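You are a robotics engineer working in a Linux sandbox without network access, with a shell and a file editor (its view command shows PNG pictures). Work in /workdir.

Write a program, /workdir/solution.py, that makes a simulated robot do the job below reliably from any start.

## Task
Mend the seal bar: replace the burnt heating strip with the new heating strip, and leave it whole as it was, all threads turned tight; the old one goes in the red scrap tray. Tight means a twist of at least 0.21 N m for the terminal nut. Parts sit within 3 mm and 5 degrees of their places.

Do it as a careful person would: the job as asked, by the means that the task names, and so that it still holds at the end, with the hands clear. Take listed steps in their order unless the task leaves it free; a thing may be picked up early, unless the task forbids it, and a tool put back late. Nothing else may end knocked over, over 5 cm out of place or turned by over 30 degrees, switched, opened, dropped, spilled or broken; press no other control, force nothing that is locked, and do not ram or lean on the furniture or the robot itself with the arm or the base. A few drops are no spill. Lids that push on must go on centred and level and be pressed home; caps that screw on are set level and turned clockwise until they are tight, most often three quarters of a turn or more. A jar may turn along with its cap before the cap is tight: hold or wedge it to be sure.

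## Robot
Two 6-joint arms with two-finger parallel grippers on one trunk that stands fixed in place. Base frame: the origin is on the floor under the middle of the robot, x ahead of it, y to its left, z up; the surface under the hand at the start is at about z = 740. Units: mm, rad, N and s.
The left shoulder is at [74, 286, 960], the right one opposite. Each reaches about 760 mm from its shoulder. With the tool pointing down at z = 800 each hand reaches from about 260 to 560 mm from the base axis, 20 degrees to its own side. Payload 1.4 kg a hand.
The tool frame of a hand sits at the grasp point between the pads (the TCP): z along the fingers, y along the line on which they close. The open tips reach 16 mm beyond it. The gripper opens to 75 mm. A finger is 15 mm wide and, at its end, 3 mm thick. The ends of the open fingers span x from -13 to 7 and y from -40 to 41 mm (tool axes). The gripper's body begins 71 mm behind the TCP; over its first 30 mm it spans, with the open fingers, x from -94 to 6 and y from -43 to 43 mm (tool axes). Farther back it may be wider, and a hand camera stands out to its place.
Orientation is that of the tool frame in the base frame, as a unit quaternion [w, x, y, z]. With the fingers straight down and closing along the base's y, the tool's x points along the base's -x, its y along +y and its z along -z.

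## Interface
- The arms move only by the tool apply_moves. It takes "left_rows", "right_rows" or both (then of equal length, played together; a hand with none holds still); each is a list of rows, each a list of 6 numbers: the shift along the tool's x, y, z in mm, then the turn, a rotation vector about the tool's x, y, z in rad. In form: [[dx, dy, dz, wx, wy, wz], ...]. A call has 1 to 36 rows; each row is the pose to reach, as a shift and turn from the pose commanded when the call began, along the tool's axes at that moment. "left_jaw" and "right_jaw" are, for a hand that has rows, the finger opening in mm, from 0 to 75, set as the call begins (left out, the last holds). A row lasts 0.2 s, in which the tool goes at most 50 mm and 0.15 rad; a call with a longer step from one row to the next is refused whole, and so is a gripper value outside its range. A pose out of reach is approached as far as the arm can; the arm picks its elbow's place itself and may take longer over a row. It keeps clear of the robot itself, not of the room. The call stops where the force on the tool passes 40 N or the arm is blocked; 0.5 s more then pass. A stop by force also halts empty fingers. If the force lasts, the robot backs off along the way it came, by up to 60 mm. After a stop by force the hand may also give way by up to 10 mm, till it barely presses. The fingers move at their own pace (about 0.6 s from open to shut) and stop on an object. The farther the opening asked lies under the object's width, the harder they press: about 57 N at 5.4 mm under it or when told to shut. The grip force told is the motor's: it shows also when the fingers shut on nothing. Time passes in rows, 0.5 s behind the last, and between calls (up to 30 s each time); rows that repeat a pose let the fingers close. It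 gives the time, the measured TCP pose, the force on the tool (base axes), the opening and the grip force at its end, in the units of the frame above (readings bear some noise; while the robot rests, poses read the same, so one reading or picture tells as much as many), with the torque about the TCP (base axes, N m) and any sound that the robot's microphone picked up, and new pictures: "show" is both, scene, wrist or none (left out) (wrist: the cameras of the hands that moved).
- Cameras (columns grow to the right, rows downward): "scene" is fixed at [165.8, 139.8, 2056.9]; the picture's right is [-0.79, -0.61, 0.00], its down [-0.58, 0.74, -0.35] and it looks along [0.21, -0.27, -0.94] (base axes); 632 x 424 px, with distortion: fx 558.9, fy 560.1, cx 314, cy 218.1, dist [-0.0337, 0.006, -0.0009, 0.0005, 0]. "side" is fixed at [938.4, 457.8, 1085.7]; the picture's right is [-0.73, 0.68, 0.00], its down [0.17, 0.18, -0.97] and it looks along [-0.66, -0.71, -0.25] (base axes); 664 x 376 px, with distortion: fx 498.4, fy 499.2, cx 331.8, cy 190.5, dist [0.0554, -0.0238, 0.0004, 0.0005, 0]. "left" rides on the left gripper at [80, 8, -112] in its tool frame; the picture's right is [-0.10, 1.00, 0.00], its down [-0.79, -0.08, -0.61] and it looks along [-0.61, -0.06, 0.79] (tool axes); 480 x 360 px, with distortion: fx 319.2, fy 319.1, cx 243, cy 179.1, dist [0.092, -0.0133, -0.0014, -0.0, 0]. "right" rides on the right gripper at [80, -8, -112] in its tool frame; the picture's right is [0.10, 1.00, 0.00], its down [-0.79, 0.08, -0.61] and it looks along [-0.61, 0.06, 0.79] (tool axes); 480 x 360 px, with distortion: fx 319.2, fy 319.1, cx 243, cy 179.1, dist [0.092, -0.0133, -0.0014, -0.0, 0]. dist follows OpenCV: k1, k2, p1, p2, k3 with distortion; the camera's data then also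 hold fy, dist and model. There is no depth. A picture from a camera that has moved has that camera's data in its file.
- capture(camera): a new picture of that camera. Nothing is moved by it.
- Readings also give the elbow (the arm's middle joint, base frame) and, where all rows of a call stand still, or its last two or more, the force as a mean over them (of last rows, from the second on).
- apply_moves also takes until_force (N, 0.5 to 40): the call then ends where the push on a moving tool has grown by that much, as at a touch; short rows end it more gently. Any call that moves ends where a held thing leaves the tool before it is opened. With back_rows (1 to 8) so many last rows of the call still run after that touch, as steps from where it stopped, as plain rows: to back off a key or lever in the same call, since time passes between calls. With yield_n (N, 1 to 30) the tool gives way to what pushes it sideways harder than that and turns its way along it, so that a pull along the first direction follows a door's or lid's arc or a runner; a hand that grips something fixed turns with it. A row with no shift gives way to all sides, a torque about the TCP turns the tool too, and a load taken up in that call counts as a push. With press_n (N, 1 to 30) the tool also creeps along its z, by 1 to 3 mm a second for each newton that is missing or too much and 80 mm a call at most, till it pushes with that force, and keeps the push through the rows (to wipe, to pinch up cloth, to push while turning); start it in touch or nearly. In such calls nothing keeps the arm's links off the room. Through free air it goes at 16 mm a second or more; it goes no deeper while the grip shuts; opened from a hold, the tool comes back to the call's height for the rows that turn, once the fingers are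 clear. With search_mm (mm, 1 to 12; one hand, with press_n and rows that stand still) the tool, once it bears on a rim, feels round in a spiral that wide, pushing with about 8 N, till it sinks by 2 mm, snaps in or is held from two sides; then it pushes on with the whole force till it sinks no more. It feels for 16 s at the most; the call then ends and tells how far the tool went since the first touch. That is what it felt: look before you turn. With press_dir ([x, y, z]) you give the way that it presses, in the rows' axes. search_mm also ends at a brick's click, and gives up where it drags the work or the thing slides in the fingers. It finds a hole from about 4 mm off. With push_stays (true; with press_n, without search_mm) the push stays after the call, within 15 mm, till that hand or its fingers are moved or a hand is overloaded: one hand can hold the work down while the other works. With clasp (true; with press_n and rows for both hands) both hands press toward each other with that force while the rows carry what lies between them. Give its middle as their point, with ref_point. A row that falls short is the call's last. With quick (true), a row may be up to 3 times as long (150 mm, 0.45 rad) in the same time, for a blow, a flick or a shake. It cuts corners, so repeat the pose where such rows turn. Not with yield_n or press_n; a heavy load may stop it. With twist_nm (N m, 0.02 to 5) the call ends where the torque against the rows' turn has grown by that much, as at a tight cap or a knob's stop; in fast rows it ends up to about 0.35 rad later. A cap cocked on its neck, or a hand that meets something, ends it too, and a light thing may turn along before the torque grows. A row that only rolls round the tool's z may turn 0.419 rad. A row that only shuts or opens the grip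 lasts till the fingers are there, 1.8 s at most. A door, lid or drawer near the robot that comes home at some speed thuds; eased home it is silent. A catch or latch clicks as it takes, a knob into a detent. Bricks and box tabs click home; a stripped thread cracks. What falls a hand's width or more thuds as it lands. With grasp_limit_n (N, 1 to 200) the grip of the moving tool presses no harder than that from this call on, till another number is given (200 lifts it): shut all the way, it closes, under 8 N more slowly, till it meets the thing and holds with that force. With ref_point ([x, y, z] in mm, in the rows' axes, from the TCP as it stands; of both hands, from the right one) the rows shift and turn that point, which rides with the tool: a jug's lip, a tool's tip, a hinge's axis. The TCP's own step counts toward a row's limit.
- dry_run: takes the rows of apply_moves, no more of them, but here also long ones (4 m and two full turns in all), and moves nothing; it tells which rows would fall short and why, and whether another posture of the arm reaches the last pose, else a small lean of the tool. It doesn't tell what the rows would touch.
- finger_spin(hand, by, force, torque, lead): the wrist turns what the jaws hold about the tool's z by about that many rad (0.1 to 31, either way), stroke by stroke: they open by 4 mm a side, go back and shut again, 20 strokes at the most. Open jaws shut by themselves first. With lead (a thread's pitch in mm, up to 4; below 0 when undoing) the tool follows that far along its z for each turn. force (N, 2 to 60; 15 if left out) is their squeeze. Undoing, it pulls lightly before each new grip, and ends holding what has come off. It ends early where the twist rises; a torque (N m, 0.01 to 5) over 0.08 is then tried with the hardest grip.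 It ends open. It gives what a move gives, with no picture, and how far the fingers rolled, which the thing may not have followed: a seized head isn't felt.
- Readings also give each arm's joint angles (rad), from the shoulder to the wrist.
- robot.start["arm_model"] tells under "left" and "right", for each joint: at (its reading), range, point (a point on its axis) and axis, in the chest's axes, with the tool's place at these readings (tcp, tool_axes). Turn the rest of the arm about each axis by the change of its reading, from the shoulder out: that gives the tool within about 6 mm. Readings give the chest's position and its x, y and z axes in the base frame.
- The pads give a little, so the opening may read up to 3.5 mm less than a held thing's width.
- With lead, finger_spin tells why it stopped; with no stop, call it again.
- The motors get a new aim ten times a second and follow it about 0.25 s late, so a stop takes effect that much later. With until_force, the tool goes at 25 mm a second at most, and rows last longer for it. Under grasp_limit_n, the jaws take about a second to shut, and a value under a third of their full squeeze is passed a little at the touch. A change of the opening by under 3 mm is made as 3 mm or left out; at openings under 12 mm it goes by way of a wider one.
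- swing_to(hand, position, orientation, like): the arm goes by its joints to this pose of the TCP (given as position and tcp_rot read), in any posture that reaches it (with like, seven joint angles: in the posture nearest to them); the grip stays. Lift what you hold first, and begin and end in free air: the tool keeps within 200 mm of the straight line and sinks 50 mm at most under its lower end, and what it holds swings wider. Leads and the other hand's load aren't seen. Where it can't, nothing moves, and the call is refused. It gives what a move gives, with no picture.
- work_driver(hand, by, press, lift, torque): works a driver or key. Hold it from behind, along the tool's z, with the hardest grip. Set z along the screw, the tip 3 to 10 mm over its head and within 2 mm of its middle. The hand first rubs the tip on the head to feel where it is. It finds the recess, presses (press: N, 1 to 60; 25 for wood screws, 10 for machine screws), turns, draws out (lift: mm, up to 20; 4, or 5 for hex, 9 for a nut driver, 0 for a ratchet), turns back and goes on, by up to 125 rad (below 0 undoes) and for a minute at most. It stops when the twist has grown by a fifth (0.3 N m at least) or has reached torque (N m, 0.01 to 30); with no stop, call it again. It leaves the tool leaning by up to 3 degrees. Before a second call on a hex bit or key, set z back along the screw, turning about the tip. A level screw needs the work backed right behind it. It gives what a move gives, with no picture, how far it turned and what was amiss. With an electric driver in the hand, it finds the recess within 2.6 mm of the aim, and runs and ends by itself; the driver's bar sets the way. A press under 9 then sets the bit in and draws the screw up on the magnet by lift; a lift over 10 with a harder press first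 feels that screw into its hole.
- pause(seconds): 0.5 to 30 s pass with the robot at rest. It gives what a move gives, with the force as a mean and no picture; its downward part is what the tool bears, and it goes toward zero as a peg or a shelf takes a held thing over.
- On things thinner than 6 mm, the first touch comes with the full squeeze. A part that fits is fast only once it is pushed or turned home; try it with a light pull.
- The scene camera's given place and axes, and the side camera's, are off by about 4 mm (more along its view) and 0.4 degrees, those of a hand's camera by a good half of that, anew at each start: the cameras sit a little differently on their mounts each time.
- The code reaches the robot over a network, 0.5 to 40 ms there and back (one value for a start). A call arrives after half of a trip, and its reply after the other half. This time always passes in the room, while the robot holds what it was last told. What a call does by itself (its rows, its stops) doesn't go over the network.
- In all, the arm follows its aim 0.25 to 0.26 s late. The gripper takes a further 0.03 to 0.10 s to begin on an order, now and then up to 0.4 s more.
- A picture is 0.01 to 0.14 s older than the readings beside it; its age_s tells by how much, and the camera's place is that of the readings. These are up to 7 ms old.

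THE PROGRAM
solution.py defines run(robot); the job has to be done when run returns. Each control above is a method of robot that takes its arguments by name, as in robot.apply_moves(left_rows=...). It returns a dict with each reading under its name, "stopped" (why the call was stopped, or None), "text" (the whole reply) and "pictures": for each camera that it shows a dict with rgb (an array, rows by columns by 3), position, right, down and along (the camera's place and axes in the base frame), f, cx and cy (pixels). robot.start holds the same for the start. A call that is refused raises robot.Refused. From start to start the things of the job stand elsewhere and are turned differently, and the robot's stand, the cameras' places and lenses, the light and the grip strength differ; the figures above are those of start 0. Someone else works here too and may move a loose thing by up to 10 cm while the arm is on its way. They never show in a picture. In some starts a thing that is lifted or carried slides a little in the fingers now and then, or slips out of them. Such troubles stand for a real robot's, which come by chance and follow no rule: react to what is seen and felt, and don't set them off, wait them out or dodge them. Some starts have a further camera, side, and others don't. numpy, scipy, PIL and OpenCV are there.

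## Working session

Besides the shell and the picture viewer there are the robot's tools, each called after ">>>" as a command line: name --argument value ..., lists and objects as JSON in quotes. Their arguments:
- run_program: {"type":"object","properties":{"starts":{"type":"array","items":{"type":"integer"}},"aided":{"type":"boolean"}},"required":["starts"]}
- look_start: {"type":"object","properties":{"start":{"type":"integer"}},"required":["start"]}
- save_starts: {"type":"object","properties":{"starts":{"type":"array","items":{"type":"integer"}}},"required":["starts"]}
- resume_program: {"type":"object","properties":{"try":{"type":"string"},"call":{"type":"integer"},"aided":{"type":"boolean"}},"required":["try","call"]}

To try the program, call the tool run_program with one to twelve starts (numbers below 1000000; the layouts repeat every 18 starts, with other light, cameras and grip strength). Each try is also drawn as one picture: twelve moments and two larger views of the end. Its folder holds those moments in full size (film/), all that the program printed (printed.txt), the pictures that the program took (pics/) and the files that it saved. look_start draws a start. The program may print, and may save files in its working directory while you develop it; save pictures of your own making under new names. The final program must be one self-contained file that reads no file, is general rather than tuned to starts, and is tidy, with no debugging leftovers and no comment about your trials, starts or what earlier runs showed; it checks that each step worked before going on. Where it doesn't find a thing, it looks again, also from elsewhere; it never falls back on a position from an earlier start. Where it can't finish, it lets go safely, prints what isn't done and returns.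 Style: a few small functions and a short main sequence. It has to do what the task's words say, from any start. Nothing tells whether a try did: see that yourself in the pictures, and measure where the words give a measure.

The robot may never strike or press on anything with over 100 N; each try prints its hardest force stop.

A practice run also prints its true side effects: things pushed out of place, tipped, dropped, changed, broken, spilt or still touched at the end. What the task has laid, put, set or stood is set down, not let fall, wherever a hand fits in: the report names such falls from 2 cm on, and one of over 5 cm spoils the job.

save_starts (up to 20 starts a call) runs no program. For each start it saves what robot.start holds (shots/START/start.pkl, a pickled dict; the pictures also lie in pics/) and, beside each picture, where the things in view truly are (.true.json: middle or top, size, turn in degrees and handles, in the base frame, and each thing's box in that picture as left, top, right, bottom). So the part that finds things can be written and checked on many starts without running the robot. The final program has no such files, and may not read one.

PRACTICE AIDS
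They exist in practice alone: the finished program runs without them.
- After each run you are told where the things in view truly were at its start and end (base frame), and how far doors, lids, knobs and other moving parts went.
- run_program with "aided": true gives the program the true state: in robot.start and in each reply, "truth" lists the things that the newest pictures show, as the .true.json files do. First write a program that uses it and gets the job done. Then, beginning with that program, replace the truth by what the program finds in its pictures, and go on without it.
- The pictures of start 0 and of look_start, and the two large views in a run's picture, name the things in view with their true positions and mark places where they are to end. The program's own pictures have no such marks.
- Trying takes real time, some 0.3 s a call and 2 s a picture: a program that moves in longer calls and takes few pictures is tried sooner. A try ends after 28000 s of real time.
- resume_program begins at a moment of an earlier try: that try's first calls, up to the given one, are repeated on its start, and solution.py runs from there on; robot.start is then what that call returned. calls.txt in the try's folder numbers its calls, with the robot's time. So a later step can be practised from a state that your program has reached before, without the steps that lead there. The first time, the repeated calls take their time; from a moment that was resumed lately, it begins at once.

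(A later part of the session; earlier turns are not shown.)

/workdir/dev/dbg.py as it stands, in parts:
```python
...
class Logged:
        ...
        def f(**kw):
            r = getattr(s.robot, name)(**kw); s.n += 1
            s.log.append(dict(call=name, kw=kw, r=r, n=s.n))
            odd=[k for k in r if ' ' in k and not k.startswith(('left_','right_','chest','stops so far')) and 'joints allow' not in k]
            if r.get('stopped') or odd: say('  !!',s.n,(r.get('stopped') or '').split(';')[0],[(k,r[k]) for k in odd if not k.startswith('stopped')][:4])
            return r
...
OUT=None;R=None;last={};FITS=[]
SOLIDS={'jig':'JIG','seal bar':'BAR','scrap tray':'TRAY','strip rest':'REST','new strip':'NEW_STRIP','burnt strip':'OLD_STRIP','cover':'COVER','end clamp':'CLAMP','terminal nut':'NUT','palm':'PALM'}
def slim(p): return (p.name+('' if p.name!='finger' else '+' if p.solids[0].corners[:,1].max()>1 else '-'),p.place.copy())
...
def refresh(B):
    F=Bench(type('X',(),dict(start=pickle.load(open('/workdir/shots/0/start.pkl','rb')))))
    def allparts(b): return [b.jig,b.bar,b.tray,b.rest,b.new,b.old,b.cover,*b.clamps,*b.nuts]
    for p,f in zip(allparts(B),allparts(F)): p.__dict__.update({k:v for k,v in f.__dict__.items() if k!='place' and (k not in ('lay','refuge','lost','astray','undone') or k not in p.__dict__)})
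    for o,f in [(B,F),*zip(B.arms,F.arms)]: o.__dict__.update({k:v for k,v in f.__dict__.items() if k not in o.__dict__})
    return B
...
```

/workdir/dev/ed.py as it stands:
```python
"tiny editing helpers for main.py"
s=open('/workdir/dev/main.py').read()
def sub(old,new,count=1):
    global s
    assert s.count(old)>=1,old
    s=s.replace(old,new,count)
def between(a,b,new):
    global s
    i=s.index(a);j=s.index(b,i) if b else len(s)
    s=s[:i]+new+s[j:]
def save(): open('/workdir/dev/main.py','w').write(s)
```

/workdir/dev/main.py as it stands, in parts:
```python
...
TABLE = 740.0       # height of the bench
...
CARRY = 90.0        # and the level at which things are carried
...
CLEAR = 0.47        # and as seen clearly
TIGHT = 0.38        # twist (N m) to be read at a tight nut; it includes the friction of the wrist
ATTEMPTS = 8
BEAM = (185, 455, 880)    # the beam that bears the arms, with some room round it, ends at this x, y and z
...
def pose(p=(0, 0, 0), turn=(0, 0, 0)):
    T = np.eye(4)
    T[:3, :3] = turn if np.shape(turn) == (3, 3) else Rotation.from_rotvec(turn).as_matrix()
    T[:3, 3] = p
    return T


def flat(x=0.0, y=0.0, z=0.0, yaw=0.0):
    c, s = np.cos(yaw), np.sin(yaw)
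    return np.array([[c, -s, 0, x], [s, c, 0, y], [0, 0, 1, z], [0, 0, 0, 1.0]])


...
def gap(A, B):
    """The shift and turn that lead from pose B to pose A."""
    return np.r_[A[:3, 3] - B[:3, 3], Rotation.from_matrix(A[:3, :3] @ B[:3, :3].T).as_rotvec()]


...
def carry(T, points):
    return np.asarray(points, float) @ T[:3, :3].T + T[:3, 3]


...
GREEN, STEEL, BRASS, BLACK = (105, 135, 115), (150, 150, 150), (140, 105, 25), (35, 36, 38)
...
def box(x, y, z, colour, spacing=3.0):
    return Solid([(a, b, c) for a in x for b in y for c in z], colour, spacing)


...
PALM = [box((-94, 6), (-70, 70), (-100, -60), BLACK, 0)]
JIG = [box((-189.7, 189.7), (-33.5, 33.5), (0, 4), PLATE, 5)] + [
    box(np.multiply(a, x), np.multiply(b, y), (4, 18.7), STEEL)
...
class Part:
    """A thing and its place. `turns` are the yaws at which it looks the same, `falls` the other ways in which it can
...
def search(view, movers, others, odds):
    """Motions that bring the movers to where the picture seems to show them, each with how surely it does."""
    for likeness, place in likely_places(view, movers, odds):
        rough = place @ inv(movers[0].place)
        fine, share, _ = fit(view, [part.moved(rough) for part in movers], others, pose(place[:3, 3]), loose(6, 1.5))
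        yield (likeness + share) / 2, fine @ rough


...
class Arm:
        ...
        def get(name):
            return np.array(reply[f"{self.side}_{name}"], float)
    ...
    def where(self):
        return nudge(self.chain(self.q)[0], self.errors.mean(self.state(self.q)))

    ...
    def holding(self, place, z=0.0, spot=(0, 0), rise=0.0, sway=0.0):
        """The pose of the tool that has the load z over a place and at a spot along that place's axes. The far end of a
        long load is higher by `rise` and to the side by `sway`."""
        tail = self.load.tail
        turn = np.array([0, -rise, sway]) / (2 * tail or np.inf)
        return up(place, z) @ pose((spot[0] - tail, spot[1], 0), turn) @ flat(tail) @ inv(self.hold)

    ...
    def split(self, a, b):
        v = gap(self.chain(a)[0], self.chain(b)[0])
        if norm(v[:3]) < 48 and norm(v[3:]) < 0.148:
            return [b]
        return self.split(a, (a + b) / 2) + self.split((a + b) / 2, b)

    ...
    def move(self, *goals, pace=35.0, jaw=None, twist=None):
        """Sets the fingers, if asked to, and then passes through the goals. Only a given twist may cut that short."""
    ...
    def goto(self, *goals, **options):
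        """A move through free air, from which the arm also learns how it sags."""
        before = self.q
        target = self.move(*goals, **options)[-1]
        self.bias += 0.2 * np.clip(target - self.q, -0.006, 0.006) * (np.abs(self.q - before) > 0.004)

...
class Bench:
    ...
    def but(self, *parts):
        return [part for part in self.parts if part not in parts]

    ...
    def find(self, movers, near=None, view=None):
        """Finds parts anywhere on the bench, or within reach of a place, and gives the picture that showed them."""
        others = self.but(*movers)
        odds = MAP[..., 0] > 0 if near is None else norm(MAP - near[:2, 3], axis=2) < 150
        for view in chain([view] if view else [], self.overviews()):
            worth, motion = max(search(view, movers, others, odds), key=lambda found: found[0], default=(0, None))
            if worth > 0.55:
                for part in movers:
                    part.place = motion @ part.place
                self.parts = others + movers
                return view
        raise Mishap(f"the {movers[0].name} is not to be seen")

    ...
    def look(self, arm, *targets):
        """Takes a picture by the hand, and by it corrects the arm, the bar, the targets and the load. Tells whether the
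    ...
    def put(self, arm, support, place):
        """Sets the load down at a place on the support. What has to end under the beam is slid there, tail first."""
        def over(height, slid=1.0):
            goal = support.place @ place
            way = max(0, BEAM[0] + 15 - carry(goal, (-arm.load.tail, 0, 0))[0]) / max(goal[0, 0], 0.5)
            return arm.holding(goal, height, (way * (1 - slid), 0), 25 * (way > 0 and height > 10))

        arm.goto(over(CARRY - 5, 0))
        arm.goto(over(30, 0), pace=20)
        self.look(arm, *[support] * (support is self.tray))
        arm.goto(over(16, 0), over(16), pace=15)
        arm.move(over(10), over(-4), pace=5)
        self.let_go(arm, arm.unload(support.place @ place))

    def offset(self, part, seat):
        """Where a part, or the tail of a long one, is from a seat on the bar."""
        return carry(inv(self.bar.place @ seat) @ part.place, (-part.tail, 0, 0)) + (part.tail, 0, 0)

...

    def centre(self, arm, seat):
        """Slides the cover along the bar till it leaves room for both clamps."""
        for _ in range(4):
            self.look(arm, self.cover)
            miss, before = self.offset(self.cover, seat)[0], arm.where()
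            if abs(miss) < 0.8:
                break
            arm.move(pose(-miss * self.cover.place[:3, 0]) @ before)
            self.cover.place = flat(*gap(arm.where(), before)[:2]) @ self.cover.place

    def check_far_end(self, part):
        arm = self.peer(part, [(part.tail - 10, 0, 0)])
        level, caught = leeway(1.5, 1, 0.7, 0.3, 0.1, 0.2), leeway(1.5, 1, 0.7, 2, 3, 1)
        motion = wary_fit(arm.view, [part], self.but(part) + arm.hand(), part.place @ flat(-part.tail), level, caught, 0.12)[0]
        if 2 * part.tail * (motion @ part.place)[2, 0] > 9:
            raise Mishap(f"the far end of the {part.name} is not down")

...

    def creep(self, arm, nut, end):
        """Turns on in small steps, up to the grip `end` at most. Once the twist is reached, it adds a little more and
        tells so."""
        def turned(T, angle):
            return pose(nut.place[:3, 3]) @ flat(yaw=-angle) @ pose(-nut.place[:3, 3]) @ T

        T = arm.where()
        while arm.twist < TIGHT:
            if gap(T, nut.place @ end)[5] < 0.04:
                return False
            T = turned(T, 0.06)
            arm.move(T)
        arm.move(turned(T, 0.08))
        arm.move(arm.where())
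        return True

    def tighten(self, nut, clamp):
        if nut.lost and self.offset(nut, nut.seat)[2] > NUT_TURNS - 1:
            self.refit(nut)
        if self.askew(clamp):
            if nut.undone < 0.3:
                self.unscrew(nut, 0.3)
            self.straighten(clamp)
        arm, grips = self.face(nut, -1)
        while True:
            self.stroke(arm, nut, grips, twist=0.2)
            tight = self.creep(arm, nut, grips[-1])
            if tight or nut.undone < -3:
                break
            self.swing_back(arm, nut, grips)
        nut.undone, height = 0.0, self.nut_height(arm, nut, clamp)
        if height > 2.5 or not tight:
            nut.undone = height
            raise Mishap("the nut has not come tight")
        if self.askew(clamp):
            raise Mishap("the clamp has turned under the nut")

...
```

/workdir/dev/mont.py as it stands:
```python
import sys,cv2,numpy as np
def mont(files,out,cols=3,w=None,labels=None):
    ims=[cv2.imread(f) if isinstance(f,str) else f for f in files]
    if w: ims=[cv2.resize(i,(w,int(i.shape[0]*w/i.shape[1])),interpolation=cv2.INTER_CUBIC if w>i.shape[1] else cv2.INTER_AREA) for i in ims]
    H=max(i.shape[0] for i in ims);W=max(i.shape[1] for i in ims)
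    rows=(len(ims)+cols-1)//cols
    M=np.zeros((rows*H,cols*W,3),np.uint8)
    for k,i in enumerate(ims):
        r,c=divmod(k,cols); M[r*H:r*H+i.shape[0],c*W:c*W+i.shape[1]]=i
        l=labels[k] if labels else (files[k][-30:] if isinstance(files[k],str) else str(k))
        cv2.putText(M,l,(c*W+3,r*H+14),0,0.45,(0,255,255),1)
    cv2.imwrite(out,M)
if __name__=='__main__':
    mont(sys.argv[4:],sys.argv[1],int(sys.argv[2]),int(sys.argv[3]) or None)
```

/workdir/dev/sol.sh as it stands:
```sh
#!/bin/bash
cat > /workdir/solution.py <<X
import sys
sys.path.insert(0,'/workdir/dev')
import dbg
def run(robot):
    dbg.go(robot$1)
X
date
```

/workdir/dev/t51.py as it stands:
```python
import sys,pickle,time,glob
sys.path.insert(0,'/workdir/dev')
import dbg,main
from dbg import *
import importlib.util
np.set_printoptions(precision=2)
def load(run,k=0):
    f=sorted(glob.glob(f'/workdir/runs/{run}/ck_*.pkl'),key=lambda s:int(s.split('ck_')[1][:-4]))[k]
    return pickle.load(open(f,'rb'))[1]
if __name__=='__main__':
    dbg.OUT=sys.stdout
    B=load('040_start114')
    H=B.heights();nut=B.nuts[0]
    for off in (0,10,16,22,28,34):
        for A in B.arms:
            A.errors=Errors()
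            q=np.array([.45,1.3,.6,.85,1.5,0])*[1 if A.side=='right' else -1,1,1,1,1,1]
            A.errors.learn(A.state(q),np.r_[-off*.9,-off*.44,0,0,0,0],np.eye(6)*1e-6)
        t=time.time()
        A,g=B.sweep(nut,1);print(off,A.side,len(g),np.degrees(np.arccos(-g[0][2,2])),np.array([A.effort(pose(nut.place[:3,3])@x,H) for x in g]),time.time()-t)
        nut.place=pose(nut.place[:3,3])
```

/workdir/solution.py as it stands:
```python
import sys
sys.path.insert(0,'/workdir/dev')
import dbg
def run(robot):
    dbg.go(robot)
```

```bash
cd /workdir/dev; sed -n 264,430p main.py; ls ../shots | tr '\n' ' '; head -6 ../runs/047_start4504/dbg.txt | cut -c1-200; ls ../runs/047_start4504/pics | grep scene.png; python3 mont.py /workdir/view/tray4504.png 2 632 ../runs/047_start4504/pics/003_scene.png ../runs/047_start4504/ov_203.jpg
```

```text
    def drawn(self, parts, z):
        """The same as it would be with nothing but the parts on the bench."""
        tones = cast(self.place, parts, self.rays(z).reshape(-1, 2))[1] - tone(GREEN)
        return cv2.GaussianBlur(tones.reshape(*MAP.shape[:2], 3), (0, 0), 0.9)


def cast(camera, parts, xy):
    """The depth, tone and normal of what the rays through xy meet first."""
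    rays = np.c_[xy, np.ones(len(xy))]
    depth, tones, normal = np.full(len(xy), 1e5), np.tile(tone(GREEN), (len(xy), 1)), np.zeros((len(xy), 3))
    for part in parts:
        T = inv(camera) @ part.place
        for solid in part.solids:
            c, hit = carry(T, solid.corners), np.arange(len(xy))
            if c[:, 2].min() > 1:
                span = c[:, :2] / c[:, 2:]
                hit = np.flatnonzero(((xy >= span.min(0)) & (xy <= span.max(0))).all(1))
            n = solid.planes[:, :3] @ T[:3, :3].T
            rate = rays[hit] @ n.T + 1e-12
            t = (n @ T[:3, 3] - solid.planes[:, 3]) / rate
            entries = np.where(rate < 0, t, -np.inf)
            enter = entries.max(1)
            good = (enter < np.where(rate > 0, t, np.inf).min(1)) & (enter > 0) & (enter < depth[hit])
            hit, face = hit[good], entries.argmax(1)[good]
            depth[hit], tones[hit], normal[hit] = enter[good], solid.tones[face], n[face]
    return depth, tones, normal


class Outline:
    """The points on the edges of the movers that a view should show, with the change of colour expected at each."""

    def __init__(self, view, movers, others):
        rows = []
        for part in movers:
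            T = inv(view.place) @ part.place
            rows.append(np.concatenate([solid.edges for solid in part.solids]) @ T[:3, :3].T)
            rows[-1][:, 0] += T[:3, 3]
        P, along, n1, n2 = np.concatenate(rows).transpose(1, 0, 2)
        front1, front2 = (P * n1).sum(1) < 0, (P * n2).sum(1) < 0
        keep = np.where((n1 * n2).sum(1) < 0.85, front1 | front2, front1 != front2) & (P[:, 2] > 30)
        keep[keep] = view.shows(P[keep, :2] / P[keep, 2:])
        P, along = P[keep], along[keep]
        xy = P[:, :2] / P[:, 2:]
        step = (along[:, :2] - xy * along[:, 2:]) / P[:, 2:] * view.f
        across = unit(step[:, ::-1] * [1, -1])
        rays = np.concatenate([xy + across * s / view.f for s in (0, -1.5, 1.5)])
        depth, tones, normal = (np.split(a, 3) for a in cast(view.place, movers + others, rays))
        change = tones[2] - tones[1]
        keep = (depth[0] > P[:, 2] - 0.3) & (change.any(1) | (norm(np.cross(normal[1], normal[2]), axis=1) > 0.7))
        brighter = change.mean(1, keepdims=True)
        unsure = np.abs(brighter) < 0.45    # gloss and shade may make either side the brighter one
        seek, either = unit(change - np.where(unsure, 1, 0.8) * brighter), 0.6 * unsure[:, 0]
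        contrast = 0.6 * (seek * change).sum(1) + 0.2 * either
        weight = np.minimum(norm(step, axis=1) / 5, 1) * np.minimum(contrast / 0.25, 1)
        self.view, self.P, self.xy, self.across, self.weight = view, P[keep], xy[keep], across[keep], weight[keep]
        self.seek, self.either = np.float32(seek / contrast[:, None])[keep], np.float32(either / contrast)[keep]

    def match(self, xy, blur, pick=slice(None)):
        """How much of the expected change the picture has at xy (guesses by points by 2)."""
        across = np.float32(self.across[pick])
        slope = sum(self.view.sample(image, xy) * across[:, [k]] for k, image in enumerate(self.view.slope(blur)))
        return np.einsum("hnc,nc->hn", slope, self.seek[pick]) + np.abs(slope @ np.full(3, 1 / 3, "f")) * self.either[pick]

    def motion(self, frame):
        """How the points move in the picture with shifts along and turns about the axes of the frame."""
        F = inv(self.view.place) @ frame
        axes, lever = F[:3, :3].T, self.P - F[:3, 3]
        d = np.stack([np.broadcast_to(a, lever.shape) for a in axes] + [np.cross(a, lever) for a in axes])
        return (d[..., :2] - self.xy * d[..., 2:]) / self.P[:, 2:]

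    def measure(self, reach):
        """For each point, the pixels to the nearest fitting edge of the picture and how clear that edge is."""
        s = np.arange(-reach, reach + 0.1, 0.5)
        r = self.match(self.xy + s[:, None, None] * self.across / self.view.f, 0.7)
        peak = (r[1:-1] >= r[:-2]) & (r[1:-1] > r[2:])
        worth = np.where(peak, np.tanh(r[1:-1]), 0) * np.exp(-1.1 * (s[1:-1, None] / reach) ** 2)
        k, i = worth.argmax(0) + 1, np.arange(len(self.xy))
        a, b, c = r[k - 1, i], r[k, i], r[k + 1, i]
        offset = s[k] + 0.25 * np.clip((a - c) / np.minimum(a - 2 * b + c, -1e-6), -1, 1)
        return offset, np.where(worth.max(0) > 0, np.clip(1.5 * np.tanh(b) - 0.3, 0, 1), 0)

    def guess(self, frame, root, tries):
        """The best of many random motions, refined on ever sharper pictures."""
        rng = np.random.default_rng(0)
        pick = rng.permutation(len(self.P))[:250]
        J, weight = np.tensordot(root.T, self.motion(frame)[:, pick], 1), self.weight[pick]
        pull = (J * self.across[pick]).sum(2) * self.view.f
        guesses = np.r_[np.zeros((1, 6)), rng.normal(size=(tries, 6)) * 1.2]
        for blur, scatter in ((3, 5), (3, 3), (3, 2), (1.5, 1.5), (1.5, 1), (1.5, 0.7), (0.7, 0.5), (0.7, 0.5)):
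            r = np.tanh(np.maximum(self.match(self.xy[pick] + np.tensordot(guesses, J, 1), blur, pick), -0.2))
            score = r @ weight / weight.sum() - (0.003 + 0.6 / self.weight.sum()) * (guesses ** 2).sum(1)
            best = guesses[np.argsort(-score)[:30]]
            spread = np.linalg.cholesky(inv(pull @ pull.T / len(pick) * 4 / scatter ** 2 + np.eye(6) * 5 / scatter))
            guesses = np.r_[best, np.repeat(best, 15, 0) + rng.normal(size=(450, 6)) @ spread.T]
        return root @ best[0]


def fit(view, movers, others, frame, doubt, tries=600):
    """Lays the outline of the movers on the picture, within the doubt about their pose along the axes of the frame.
    Gives the motion that does it, the share of the outline that was found and what that tells about the pose."""
    x, prior = np.zeros(6), inv(doubt)
    for reach in [0, 0] * (tries > 0) + [4, 3, 2.5, 2.5]:
        motion, here = frame @ pose(x[:3], x[3:]) @ inv(frame), frame @ pose(x[:3])
        outline = Outline(view, [part.moved(motion) for part in movers], others)
        if outline.weight.sum() < 6:
            return np.eye(4), 0.0, np.zeros((6, 6))
        if not reach:
            x += outline.guess(here, np.linalg.cholesky(doubt) * (0.4 if x.any() else 1), tries)
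            continue
        offset, clear = outline.measure(reach)
        J, step = (outline.motion(here) * outline.across).sum(2).T * view.f, np.zeros(6)
        for _ in range(6):
            w = outline.weight * clear / (1 + ((offset - J @ step) / (reach / 4)) ** 2)
            info = J.T @ (J * w[:, None])
            step = np.linalg.solve(info + prior, J.T @ (w * offset) - prior @ x)
        x += step
    share = outline.weight @ (clear * (np.abs(offset - J @ step) < 1.2)) / (outline.weight.sum() + 2)
    return frame @ pose(x[:3], x[3:]) @ inv(frame), share, info


def wary_fit(view, movers, others, frame, narrow, wide, margin):
    """The fit within the narrow doubt, unless one within the wide doubt finds more of the outline by the margin."""
    near = fit(view, movers, others, frame, narrow, 1000)
    far = fit(view, movers, others, frame, wide, 3000) if near[1] + margin < 0.8 else near
    return far if far[1] > near[1] + margin else near


def likely_places(view, movers, odds, backdrop=None):
    """Some places for the first mover at which a drawing of all the movers best explains how the picture differs from
    a backdrop, or from the bare bench. Each comes with its likeness, weighted by the odds of its cell of the map."""
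    origin = movers[0].place[:3, 3]
    corners = np.concatenate([part.corners() for part in movers])
    size = int(norm(corners - origin, axis=1).max() / CELL) + 6
    grid = (np.indices((2 * size + 1,) * 2) - size) * CELL
    depth, tones, _ = cast(pose(origin + [0, 0, 5000], (np.pi, 0, 0)), movers, grid.reshape(2, -1).T * [1, -1] / 5000)
    solid, by_hue = (depth < 1e4).reshape(grid.shape[1:]), np.eye(3) - 0.2
    drawing = np.dstack([(tones - tone(GREEN)).reshape(*solid.shape, 3) @ by_hue, solid, distance_transform_edt(~solid) < 3])
    drawing = cv2.GaussianBlur(np.float32(drawing), (0, 0), 0.7)
    level = origin[2] + 5000 - np.median(depth[depth < 1e4])
    behind = np.nan_to_num(backdrop(level)) @ by_hue if backdrop else np.zeros((*odds.shape, 3))
    change = np.nan_to_num(view.from_above(level)) @ by_hue - behind
    seen = np.float32(np.dstack([2 * change, -2 * dot(change, behind), dot(change, change), -2 * behind, dot(behind, behind)]))
    best, yaws = np.zeros((2, *MAP.shape[:2]))
    for yaw in np.arange(-np.pi / len(movers[0].turns), np.pi / len(movers[0].turns), 2.0 / size):
        turned = cv2.warpAffine(drawing, cv2.getRotationMatrix2D((size, size), np.degrees(yaw), 1), solid.shape)
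        tones, covered, near = np.split(turned, [3, 4], axis=2)
        kernels = np.dstack([tones, covered, near, tones * covered, covered ** 2])
        sums = [cv2.filter2D(seen[..., k], -1, kernels[..., k]) for k in range(9)]
        likeness = odds * sum(sums[:4]) / (sum(sums[4:]) + 1.05 * (tones ** 2).sum())
        yaws[likeness > best], best = yaw, np.maximum(best, likeness)
    for _ in range(4):
        cell = np.unravel_index(best.argmax(), best.shape)
        if best[cell] > 0.35:
            yield best[cell], flat(*MAP[cell], 0, yaws[cell]) @ flat(*-origin[:2]) @ movers[0].place
        best[norm(MAP - MAP[cell], axis=2) < 30] = 0


def search(view, movers, others, odds):
    """Motions that bring the movers to where the picture seems to show them, each with how surely it does."""
    for likeness, place in likely_places(view, movers, odds):
        rough = place @ inv(movers[0].place)
        fine, share, _ = fit(view, [part.moved(rough) for part in movers], others, pose(place[:3, 3]), loose(6, 1.5))
        yield (likeness + share) / 2, fine @ rough


# ---------------------------------------------------------------- the arms

0 1 10 11 12 13 14 15 16 17 2 3 4 5 6 7 8 9 STEP 0 find the parts n=0 t=0
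  search jig 0.78 [ 366.1 -134.   740. ] 44.8 | 0.57 [ 329.8 -170.   740. ] 44.9 | 0.56 [403.8 -96.6 740. ] 44.7 | 0.51 [426.2 -74.3 740. ] 44.7
  search scrap tray 0.57 [ 212.9 -105.7  740. ] 37.7 | 0.54 [240.3 -84.5 740. ] 37.8 | 0.50 [ 192.9 -121.2  740. ] 37.8 | 0.53 [264.  -66.1 740. ] 37.8
  search new strip 0.74 [ 440.2 -175.4  754. ] 46.2 | 0.41 [ 599.8 -159.4  754. ] -46.3 | 0.29 [ 378. -148.  754.] 44.9 | 0.40 [ 764.9 -287.8  754. ] 2.9
  search strip rest 0.87 [ 457.9 -192.   740. ] 46.1 | 0.53 [ 557.3 -272.4  740. ] 47.6 | 0.53 [ 537.9 -294.   740. ] 48.3 | 0.79 [ 458.  -191.8  740. ] 46.3
  truth [('new heati', [443.0, -176.0, 756.0], -134.0, 0), ('non-stick', [368.0, -135.0, 775.0], -135.0, 0), ('end clamp', [475.0, -29.0, 787.0], -135.0, 0), ('end clamp', [262.0, -242.0, 787.0], 45.0
000_scene.png
004_scene.png
243_scene.png
254_scene.png
441_scene.png[ WARN:0@0.006] global loadsave.cpp:275 findDecoder imread_('../runs/047_start4504/pics/003_scene.png'): can't open/read file: check file path/integrity
Traceback (most recent call last):
  File "/workdir/dev/mont.py", line 14, in <module>
    mont(sys.argv[4:],sys.argv[1],int(sys.argv[2]),int(sys.argv[3]) or None)
    ~~~~^^^^^^^^^^^^^^^^^^^^^^^^^^^^^^^^^^^^^^^^^^^^^^^^^^^^^^^^^^^^^^^^^^^^
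  File "/workdir/dev/mont.py", line 4, in mont
    if w: ims=[cv2.resize(i,(w,int(i.shape[0]*w/i.shape[1])),interpolation=cv2.INTER_CUBIC if w>i.shape[1] else cv2.INTER_AREA) for i in ims]
                                   ^^^^^^^
AttributeError: 'NoneType' object has no attribute 'shape'
```

View /workdir/view/tray4504.png

```text
The path /workdir/view/tray4504.png does not exist. Please provide a valid path.
```

```bash
cd /workdir/dev; python3 mont.py /workdir/view/tray4504.png 2 632 ../runs/047_start4504/pics/004_scene.png ../runs/047_start4504/ov_203.jpg; for f in ../runs/0[34]*/dbg.txt; do s=${f#*start}; s=${s%/*}; awk -v s=$s 'BEGIN{o=""} /^STEP 0/{on=1;next} /^STEP/{on=0} on&&/search/{n=split($0,a,"|"); match(a[1],/[01]\.[0-9][0-9] /); b=substr(a[1],RSTART,4); m=0; for(i=2;i<=n;i++){v=a[i]+0; if(v>m)m=v}; o=o" "b"/"m} END{if(o!="") printf "%2d %6d %s\n", s%18, s, o}' $f; done | sort -n -u -k1,1 -k2,2 | awk '{l[$1]=l[$1]" ["$3" "$4" "$5" "$6"]"} END{for(k in l) print k,l[k]}' | sort -n | sed 's/0\././g' | cut -c1-230
```

```text
0  [.81/.73 .78/.77 .75/.38 .88/.8] [.79/0 .74/0 .72/0 .77/0] [.86/.79 .90/.89 .81/.36 .83/.62] [.79/.6 .87/.85 .75/.41 .84/.55] [.79/.74 .86/.84 .76/.35 .84/.41] [.73/.68 .85/.76 .72/.36 .86/.6]
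1  [.82/.78 .91/.9 .81/.38 .76/.55] [.84/0 .85/0 .78/0 .81/0] [.85/.66 .87/.77 .78/.39 .82/.54] [.85/.66 .89/.78 .82/.36 .86/.54]
2  [.76/.72 .82/.8 .77/.45 .86/.56] [.84/.79 .84/.83 .80/.38 .85/.67]
3  [.84/.78 .81/.8 .75/.39 .88/.56] [.85/0 .72/0 .76/0 .81/0] [.81/.75 .82/.78 .77/.39 .89/.57] [.77/.63 .81/.75 .75/.37 .86/.54]
4  [.80/.74 .70/.69 .77/.45 .88/.55] [.77/.69 .59/.57 .72/.4 .89/.57] [.77/.57 .58/.55 .74/.41 .87/.55] [.78/.57 .57/.54 .74/.41 .87/.79]
5  [.80/.75 .88/.87 .74/.42 .84/.57] [.76/0 .81/0 .78/0 .84/0] [.73/.69 .71/.7 .77/.38 .87/.55] [.76/.72 .86/.85 .79/.38 .84/.55] [.74/.58 .83/.81 .72/.38 .85/.57]
6  [.80/.76 .89/.89 .80/.67 .85/.66] [.84/0 .86/0 .79/0 .78/0] [.82/.76 .92/.91 .82/.37 .85/.75] [.85/.79 .88/.87 .75/.36 .72/.74] [.85/.78 .90/.78 .81/.36 .71/.66] [.76/.7 .81/.8 .75/.37 .84/.59]
7  [.77/.73 .89/.88 .77/.39 .87/.54] [.79/.76 .88/.87 .82/.46 .87/.54] [.78/.59 .82/.71 .74/.37 .87/.55]
8  [.77/.71 .91/.89 .75/.38 .87/.54] [.82/.76 .88/.87 .82/.38 .87/.54] [.78/.73 .80/.78 .72/.39 .87/.56]
9  [.82/.76 .91/.9 .77/.37 .87/.56] [.83/.69 .88/.87 .81/.38 .86/.55] [.82/.77 .87/.85 .78/.37 .86/.56] [.83/.62 .89/.8 .77/.36 .87/.56]
10  [.79/.74 .91/.9 .73/.32 .86/.4] [.79/0 .81/0 .69/0 .80/0] [.85/.78 .90/.89 .79/.41 .88/.79] [.78/.61 .83/.73 .72/.43 .85/.4] [.78/.62 .88/.79 .77/.39 .79/.39]
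11  [.79/.74 .84/.82 .78/.42 .87/.57] [.82/.77 .89/.88 .79/.35 .79/.57]
12  [.85/.79 .89/.88 .80/.41 .83/.4] [.83/0 .86/0 .80/0 .80/0] [.81/.73 .85/.84 .75/.31 .88/.78] [.78/.71 .83/.74 .73/.41 .87/.78] [.74/.56 .78/.76 .73/.3 .86/.58] [.77/.57 .79/.69 .73/.3 .87/.37]
13  [.84/.68 .88/.87 .80/.7 .83/.67] [.76/.69 .78/.77 .75/.39 .87/.58] [.79/.6 .87/.76 .76/.35 .87/.6] [.85/.78 .90/.89 .82/.42 .83/.57] [.86/.65 .88/.79 .78/.4 .84/.59]
14  [.84/.77 .87/.86 .79/.41 .81/.58] [.82/.78 .89/.87 .81/.36 .85/.57] [.83/.76 .83/.82 .78/.45 .79/.57]
15  [.84/0 .85/0 .76/0 .83/0] [.79/.73 .86/.85 .78/.36 .88/.56] [.78/.6 .77/.75 .76/.36 .87/.56] [.84/.75 .89/.79 .80/.37 .86/.56] [.84/.67 .88/.79 .73/.38 .88/.55]
16  [.87/.81 .91/.9 .83/.39 .85/.79] [.83/.77 .88/.87 .78/.34 .86/.58] [.79/.59 .89/.78 .73/.34 .86/.57] [.79/.73 .87/.85 .78/.38 .85/.56] [.81/.75 .80/.78 .79/.38 .84/.55]
17  [.79/.73 .89/.88 .78/.4 .86/.54] [.85/.81 .91/.9 .82/.42 .85/.55] [.78/.74 .87/.86 .78/.38 .86/.53]
```

View /workdir/view/tray4504.png

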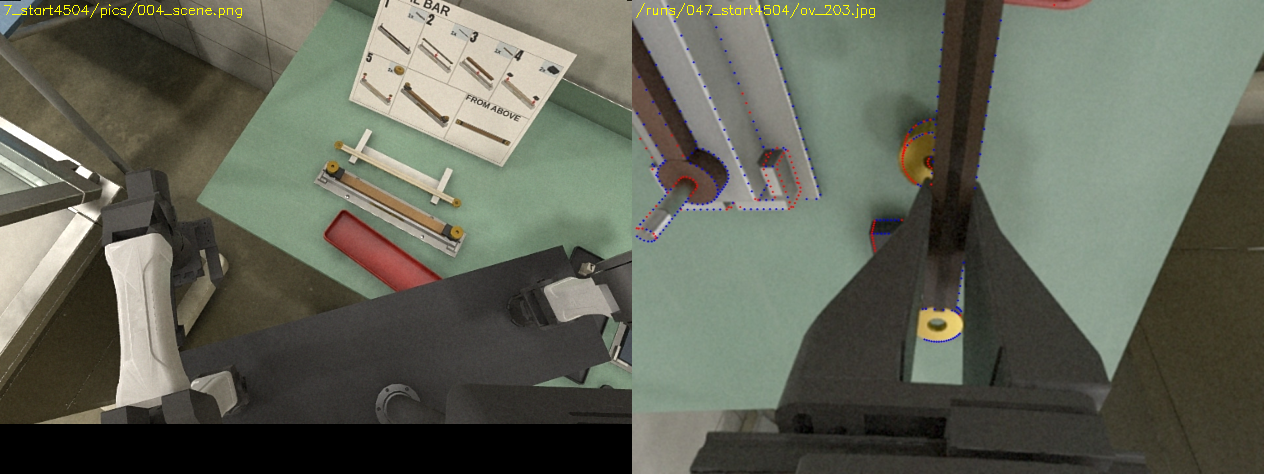

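```bash
cd /workdir/dev; cat > e8.py <<'E'
from ed import *
sub("JIG = [box((-189.7","STAND = [box((-82, 160), (-430, 430), (793, 858), BLACK, 0)]\nJIG = [box((-189.7")
sub('''        others = self.but(*movers)
        odds =''','''        others, stand = self.but(*movers), Part("stand", STAND, np.eye(4))
        odds =''')
sub("max(search(view, movers, others, odds), key=lambda found: found[0], default=(0, None))","max(search(view, movers, [*others, stand], odds), key=lambda f: f[0], default=(0, None))")
between("        def over(height, slid=1.0):","        arm.goto(over(16, 0)",'''        def over(height, slid=1.0):
            return arm.holding(support.place @ place, height, (way * (1 - slid), 0), 25 * (way > 0 and height > 10))

        goal = support.place @ place
        way = max(0, BEAM[0] + 15 - carry(goal, (-arm.load.tail, 0, 0))[0]) / max(goal[0, 0], 0.5)
        arm.goto(over(CARRY - 5, 0))
        arm.goto(over(30, 0), pace=20)
        self.look(arm, *[support] * (support is self.tray and bool(way < 60)))
''')
between("    def centre(self","    def check_far_end",'''    def centre(self, arm, seat):
        """Slides the cover on the bar till it leaves room for both clamps. It looks a little farther off than it is."""
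        for _ in range(4):
            self.look(arm, self.cover)
            miss, before = self.offset(self.cover, seat)[:2] - (0.6, 0), arm.where()
            if abs(miss[0]) < 0.8:
                break
            arm.move(pose(-self.cover.place[:3, :2] @ miss) @ before)
            self.cover.place = flat(*gap(arm.where(), before)[:2]) @ self.cover.place

''')
save()
E
python3 e8.py; sed -i "s/'palm':'PALM'/'palm':'PALM','stand':'STAND'/" dbg.py; cat > t72.py <<'E'
from t51 import *
dbg.OUT=sys.stdout;dbg.R=type('X',(),dict(n=0))
seen=set()
for d in sorted(glob.glob('/workdir/runs/0[34]*')):
    s=int(d.split('start')[1])
    if s%18 not in (4,5,3) or s in seen: continue
    try:
        fs=sorted(glob.glob(d+'/ck_*.pkl'),key=lambda s:int(s.split('ck_')[1][:-4]));k,B=pickle.load(open(fs[0],'rb'));v=B.at_first[0]
    except Exception: continue
    if k!=1: continue
    seen.add(s);refresh(B);print(s,s%18,end='');B.parts=[B.jig,*B.mounted];B.tray.place=flat(z=TABLE);B.find([B.tray],view=v)
E
python3 t72.py | cut -c1-170; grep -h -A1 "^STEP 6" ../runs/04[347]_*/dbg.txt | grep plan | sed 's/.*s \(cost [0-9.]* \)\?//' | sort -k9 -n | awk '{print}' | cut -c1-80 | sort -u -t'[' -k3,3n
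```

```text
3 3  search scrap tray 0.84 [ 287.89 -116.56  740.  ] 37.6 | 0.79 [ 265.35 -133.87  740.  ] 37.5 | 0.75 [312.66 -97.48 740.  ] 37.5 | 0.77 [ 241.56 -152.16  740.  ] 37.6
5 5  search scrap tray 0.87 [226.5   -5.55 740.01] -79.7 | 0.84 [226.62  -6.18 740.01] -79.7 | 0.76 [220.12  29.74 740.  ] -79.8 | 0.74 [236.37 -60.01 740.  ] -79.5
112 4  search scrap tray 0.69 [ 216.82 -116.99  740.  ] 38.1 | 0.61 [244.98 -94.88 740.  ] 38.1 | 0.62 [ 197.72 -131.8   740.  ] 38.0 | 0.58 [270.09 -75.28 740.  ] 38.0
131 5  search scrap tray 0.87 [232.33  -7.84 740.  ] -79.3 | 0.86 [232.39  -8.11 740.  ] -79.3 | 0.77 [225.58  28.02 740.  ] -79.3 | 0.72 [242.48 -61.66 740.  ] -79.3
147 3  search scrap tray 0.85 [ 291.47 -115.37  740.01] 37.6 | 0.78 [ 268.04 -133.38  740.01] 37.7 | 0.75 [314.66 -97.43 740.01] 37.5 | 0.76 [ 244.17 -151.78  740.01] 37.
149 5  search scrap tray 0.84 [239.55  -9.74 740.  ] -79.6 | 0.82 [239.61 -10.02 740.  ] -79.6 | 0.77 [232.56  28.22 740.  ] -79.6 | 0.78 [249.06 -61.54 740.  ] -79.6
4504 4  search scrap tray 0.68 [ 212.91 -105.72  740.  ] 37.7 | 0.61 [240.27 -84.48 740.  ] 37.8 | 0.61 [ 192.93 -121.25  740.  ] 37.8 | 0.58 [264.   -66.13 740.  ] 37.8
right lean 0 grip [98.8  0.  10.2] to [ 212.9 -105.7  745. ] 38
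right lean 0 grip [98.8  0.  11.7] to [ 216.8 -117.   745. ] 38
right lean 30 grip [-45.6   0.    9.2] to [239.5  -9.7 745. ] 100
right lean 0 grip [38.8  0.  10.2] to [ 291.5 -115.4  745. ] 38
left lean 12 grip [-43.    0.    9.9] to [296.1 -76.4 745. ] -91
right lean 0 grip [38.8  0.  10.2] to [310.2 -32.4 745. ] 48
right lean 0 grip [-41.2   0.   10.2] to [ 316.5 -103.8  745. ] 49
right lean 0 grip [-41.2   0.   10.2] to [ 316.8 -113.3  745. ] 49
right lean 0 grip [-41.2   0.   10.2] to [ 318.4 -111.4  745. ] 49
right lean 0 grip [-41.2   0.   10.2] to [322.4 -16.4 745. ] 40
right lean 0 grip [-41.2   0.   10.2] to [337.4  25.5 745. ] 44
right lean 0 grip [-41.2   0.   10.2] to [343.2  27.1 745. ] 44
right lean 0 grip [38.8  0.  11.7] to [348.  -47.2 745. ] 38
right lean 0 grip [38.8  0.  10.2] to [357.8 -35.7 745. ] 38
right lean 0 grip [38.8  0.  10.2] to [359.3 -64.1 745. ] 43
right lean 0 grip [38.8  0.  10.2] to [359.8 -59.5 745. ] 44
right lean 0 grip [38.8  0.  10.2] to [362.2 -49.6 745. ] 43
right lean 0 grip [-41.2   0.   10.2] to [368.7  19.9 745. ] 38
right lean 22 grip [-44.4   0.    9.6] to [371. -74. 745.] 90
right lean 22 grip [95.6  0.   9.6] to [373.2 -76.  745. ] 42
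right lean 22 grip [-44.4   0.    9.6] to [373.8 -76.5 745. ] 90
right lean 0 grip [38.8  0.  11.7] to [379.1 -72.5 745. ] 41
right lean 22 grip [95.6  0.   9.6] to [382.  -72.3 745. ] 41
right lean 12 grip [-43.    0.   11.4] to [405.1  67.  745. ] 42
right lean 22 grip [35.6  0.  11.1] to [450.3   9.6 745. ] 44
right lean 22 grip [35.6  0.   9.6] to [450.6   8.9 745. ] 44
right lean 12 grip [-43.    0.   11.4] to [455.5  -4.8 745. ] 50
right lean 12 grip [-43.    0.    9.9] to [457.8  -8.2 745. ] 50
right lean 12 grip [-43.    0.    9.9] to [464.3   3.5 745. ] 50
```

```bash
cd /workdir/dev; python3 - <<'E'
from ed import *
sub('''        self.look(arm, *[support] * (support is self.tray and bool(way < 60)))
''','''        self.look(arm, *([support] if support is self.tray and way < 60 else []))    # from farther ahead it is out of view
''')
save()
E
cat > t73.py <<'E'
from t51 import *
import re,os
for d in sorted(sum((glob.glob('/workdir/runs/%s_*'%a) for a in sys.argv[1:]),[])):
    log=pickle.load(open(d+'/log.pkl','rb'));o=[];sounds=set()
    mv=[l for l in log if l['call']=='apply_moves']
    for l in log:
        sounds|=set(re.findall(r'(?:sound|heard)[^\n]*',l['r'].get('text','')))
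    def tw(l):
        side='left' if 'left_rows' in l['kw'] else 'right';r=l['r']
        R=Rotation.from_quat(np.roll(r[side+'_tcp_rot'],-1)).as_matrix();lean=np.arccos(-R[2,2]);tip=R@(-1.2+6.1*lean,0,14.7)
        M=np.array(r[side+'_moment']);F=np.array(r[side+'_ft_force'])
        return M[2],(M-np.cross(tip/1000,F))[2],side[0],np.degrees(lean)
    T=[tw(l) for l in mv]
    for i in range(1,len(T)-1):
        if T[i-1][0]>=0.38 and T[i-2][0]<0.38:
            free=[T[j][1] for j in range(max(0,i-40),i-2) if 'twist_nm' in mv[j]['kw'] and not mv[j]['r']['stopped']]
            o.append('%s%2.0f %.2f>%.2f(axis %.2f, free %s)'%(T[i][2],T[i][3],T[i-1][0],T[i][0],T[i][1],'%.2f'%np.median(free) if free else '-'))
    print('%6s'%d[23:],' | '.join(o),sounds or '')
E
python3 t73.py 044 047 | sed 's/0\././g' | cut -c1-220
```

```text
   140 l41 .45>.36(axis .41, free .13) | l41 .46>.52(axis .58, free .16) | l41 .54>.50(axis .56, free -) | r 5 .38>.51(axis .51, free .05) 
   141 r44 .51>.54(axis .56, free .11) | r 2 .51>.45(axis .45, free .04) 
   142 r14 .38>.49(axis .50, free .07) | r 4 .40>.33(axis .33, free .06) 
   143 r28 .39>.38(axis .37, free .07) | r 2 .40>.51(axis .51, free .05) 
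   144 r37 .42>.39(axis .42, free .06) | r 2 .45>.46(axis .46, free .06) 
   145 l39 .52>.60(axis .66, free .11) | r 1 .41>.41(axis .41, free .06) 
   147  
   149 r 3 .40>.45(axis .45, free .05) | l 1 .38>.52(axis .52, free .08) 
   150 r44 .44>.45(axis .46, free .12) | r45 .39>.16(axis .18, free .10) | r 1 .48>.55(axis .55, free .05) 
   154 r 2 .45>.51(axis .51, free .08) | l 3 .46>.48(axis .47, free .04) {'heard: thud'}
   156 r14 .39>.51(axis .52, free .09) | r13 .40>.48(axis .50, free .09) | l14 .38>.43(axis .42, free .09) | l 9 .39>.39(axis .40, free .09) 
   157 r38 .43>.33(axis .37, free .11) | r 2 .42>.32(axis .32, free .06) 
 10110 r14 .48>.59(axis .61, free .08) | l24 .42>.53(axis .55, free .09) 
 11211 r45 .41>.38(axis .38, free .11) | r 1 .38>.44(axis .44, free .07) 
  1201 r38 .47>.41(axis .46, free .13) | r 3 .39>.30(axis .30, free .07) 
 12312 r37 .43>.31(axis .35, free .07) | r 2 .38>.41(axis .41, free .06) 
  2302 r14 .39>.49(axis .51, free .07) | r 4 .38>.47(axis .47, free .06) 
  3403 l45 .40>.17(axis .16, free .11) | r 1 .46>.52(axis .52, free .05) | r 0 .39>.48(axis .48, free -) 
  4504 r22 .40>.34(axis .35, free .09) | r 2 .43>.42(axis .42, free .07) 
  5605 r22 .38>.48(axis .50, free .09) | r 2 .41>.39(axis .39, free .06) 
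  6706 r 2 .47>.50(axis .50, free .05) | l 2 .38>.33(axis .32, free .05) 
  7807 r41 .42>.48(axis .51, free .10) | r 2 .45>.46(axis .46, free .06) 
  8908 r15 .44>.42(axis .42, free .07) | r 4 .42>.64(axis .64, free .05) 
  9009 r13 .44>.52(axis .53, free .09) | r 3 .41>.50(axis .50, free .05) | r 3 .39>.47(axis .47, free .04) | r 3 .54>.46(axis .45, free -) 
```

```bash
cd /workdir/dev; cat > t74.py <<'E'
from t51 import *
for d in sorted(sum((glob.glob('/workdir/runs/%s'%a) for a in sys.argv[1:]),[])):
    log=pickle.load(open(d+'/log.pkl','rb'))
    mv=[l for l in log if l['call']=='apply_moves']
    def tw(l):
        side='left' if 'left_rows' in l['kw'] else 'right';r=l['r']
        R=Rotation.from_quat(np.roll(r[side+'_tcp_rot'],-1)).as_matrix()
        return r[side+'_moment'][2],np.degrees(np.arctan2(-R[0,1],R[1,1])),r[side+'_opening'],np.array(r[side+'_ft_force']),r[side+'_grasp_force'],np.degrees(np.arccos(-R[2,2]))
    T=[tw(l) for l in mv]
    for i in range(1,len(T)-1):
        if T[i-1][0]>=0.38 and T[i-2][0]<0.38 and T[i][0]<0.35:
            j=max(k for k in range(i) if 'twist_nm' in mv[k]['kw'])
            print(d[14:],mv[j]['n'],'lean %.0f grip %.0f'%(T[j][5],T[j][4]),'stop' if mv[j]['r']['stopped'] else 'free',' '.join('%.0f°:%.2f/%.1f'%(T[j][1]-T[k][1],T[k][0],T[k][2]) for k in range(j,i+2)))
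E
python3 t74.py '044_*' '047_*' | sed 's/:0\./:./g' | cut -c1-330
```

```text
044_start142 458 lean 4 grip 54 stop 0°:-0.01/26.3 2°:.27/26.3 4°:.40/26.3 9°:.33/26.3 8°:.09/26.3
044_start150 494 lean 44 grip 50 stop 0°:-0.06/27.0 2°:.28/27.0 5°:.39/27.0 10°:.16/26.6 10°:.05/26.6
044_start157 394 lean 39 grip 51 stop 0°:-0.06/26.4 2°:.21/26.4 5°:.24/26.4 9°:.27/26.0 12°:.43/26.0 16°:.33/26.0 16°:.04/26.0
044_start157 463 lean 2 grip 51 stop 0°:.02/26.8 1°:.18/26.8 5°:.27/26.8 8°:.36/26.8 11°:.42/26.8 16°:.32/26.8 16°:.12/26.8
047_start1201 436 lean 3 grip 51 stop 0°:-0.03/27.0 2°:.26/27.0 5°:.27/27.0 8°:.34/27.0 11°:.39/27.0 16°:.30/26.7 16°:-0.01/26.7
047_start12312 370 lean 37 grip 57 stop 0°:-0.05/26.1 2°:.22/26.1 5°:.43/26.2 9°:.31/26.2 9°:-0.06/26.2
047_start3403 371 lean 46 grip 54 stop 0°:-0.02/26.8 2°:.22/26.8 5°:.24/26.8 8°:.30/26.8 12°:.40/26.8 16°:.17/26.6 16°:.01/26.6
047_start4504 379 lean 22 grip 50 stop 0°:-0.11/26.1 2°:.22/26.1 4°:.29/26.1 8°:.40/26.1 12°:.34/26.1 12°:-0.03/26.1
047_start6706 442 lean 2 grip 51 stop 0°:-0.05/26.3 1°:.38/26.3 5°:.33/26.3 5°:.06/26.3
```

```bash
cd /workdir/dev; python3 - <<'E'
from ed import *
between("    def creep(self","    def tighten(",'''    def creep(self, arm, nut, end):
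        """Turns on in small steps, up to the grip `end` at most, and tells whether the nut has come tight. For a margin,
        it goes on for a few steps more unless the twist is ample."""
        T, twists, axis = arm.where(), [arm.twist], pose(nut.place[:3, 3])
        while twists[-1] < AMPLE and max(twists[:-3], default=0) < TIGHT:
            if max(twists) < TIGHT and gap(T, nut.place @ end)[5] < 0.04:
                return False
            T = axis @ flat(yaw=-0.06) @ inv(axis) @ T
            arm.move(T)
            twists.append(arm.twist)
        arm.move(arm.where())
        return True

''')
sub("TIGHT = 0.38        # twist (N m) to be read at a tight nut; it includes the friction of the wrist\n","TIGHT = 0.38        # twist (N m) to be read at a tight nut, with the friction of the wrist,\nAMPLE = 0.46        # and the one at which to stop at once\n")
save()
E
python3 -m pyflakes main.py 2>&1 | head; awk 'length>128{print FILENAME": "FNR": "length}' main.py; grep -n -i -E "start[^\[\"]|trial|debug|earlier|run " main.py | cut -c1-170; grep -n -E "open\(|imread|pickle|imwrite|truth" main.py; sed -n 18,42p main.py; ./sol.sh
```

```text
python3.13: No module named pyflakes
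main.py: 488: 130
474:        start, model = robot.start, robot.start["arm_model"][side]
482:        self.aim = self.read(start)
599:            start, end, v = self.polar(T), self.polar(goal), gap(goal, T)
600:            count = int(max(norm(v[:3]) / pace, norm(v[3:]) / 0.14, abs(sum((end - start)[:2])) / 0.14)) + 1
601:            for bearing, heading, *rest in np.linspace(start, end, count + 1)[1:]:
1171:            for run in range(1, runs.max() + 1):
1376:        """Does a step. After a mishap it frees the hands and starts the step over."""

TABLE = 740.0       # height of the bench
STUD = 158.0        # the two studs stand this far from the middle of the bar
STUD_TOP = 65.0     # heights over the bench: the top of a stud,
SHANK = 54.0        # the shoulder under its thread
CARRY = 90.0        # and the level at which things are carried
CELL = 3.0          # grain of the map of the bench
MAP = np.mgrid[60:820:CELL, -640:500:CELL].transpose(1, 2, 0)
LEANS = np.radians([0, 12, 22, 30, 38, 45])    # of the hand at work,
TILTS = np.radians(np.linspace(-30, 48, 6))    # and when it turns a fallen part over
NUT_TURNS = 6.0     # turns between a tight nut and a free one, at 1 mm a turn
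FAINT = 0.2         # share of its outline by which a part counts as glimpsed,
SEEN = 0.33         # as seen
CLEAR = 0.47        # and as seen clearly
TIGHT = 0.38        # twist (N m) to be read at a tight nut, with the friction of the wrist,
AMPLE = 0.46        # and the one at which to stop at once
ATTEMPTS = 8
BEAM = (185, 455, 880)    # the beam that bears the arms, with some room round it, ends at this x, y and z
DOWN = np.diag([-1.0, 1, -1, 1])    # the tool, pointing down
TAPS = [0.85 * k ** 0.5 * np.array([np.cos(2.4 * k), np.sin(2.4 * k)]) for k in range(28)]    # where to feel for a stud


class Mishap(Exception):
    """A step did not work out."""

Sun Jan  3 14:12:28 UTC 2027
```

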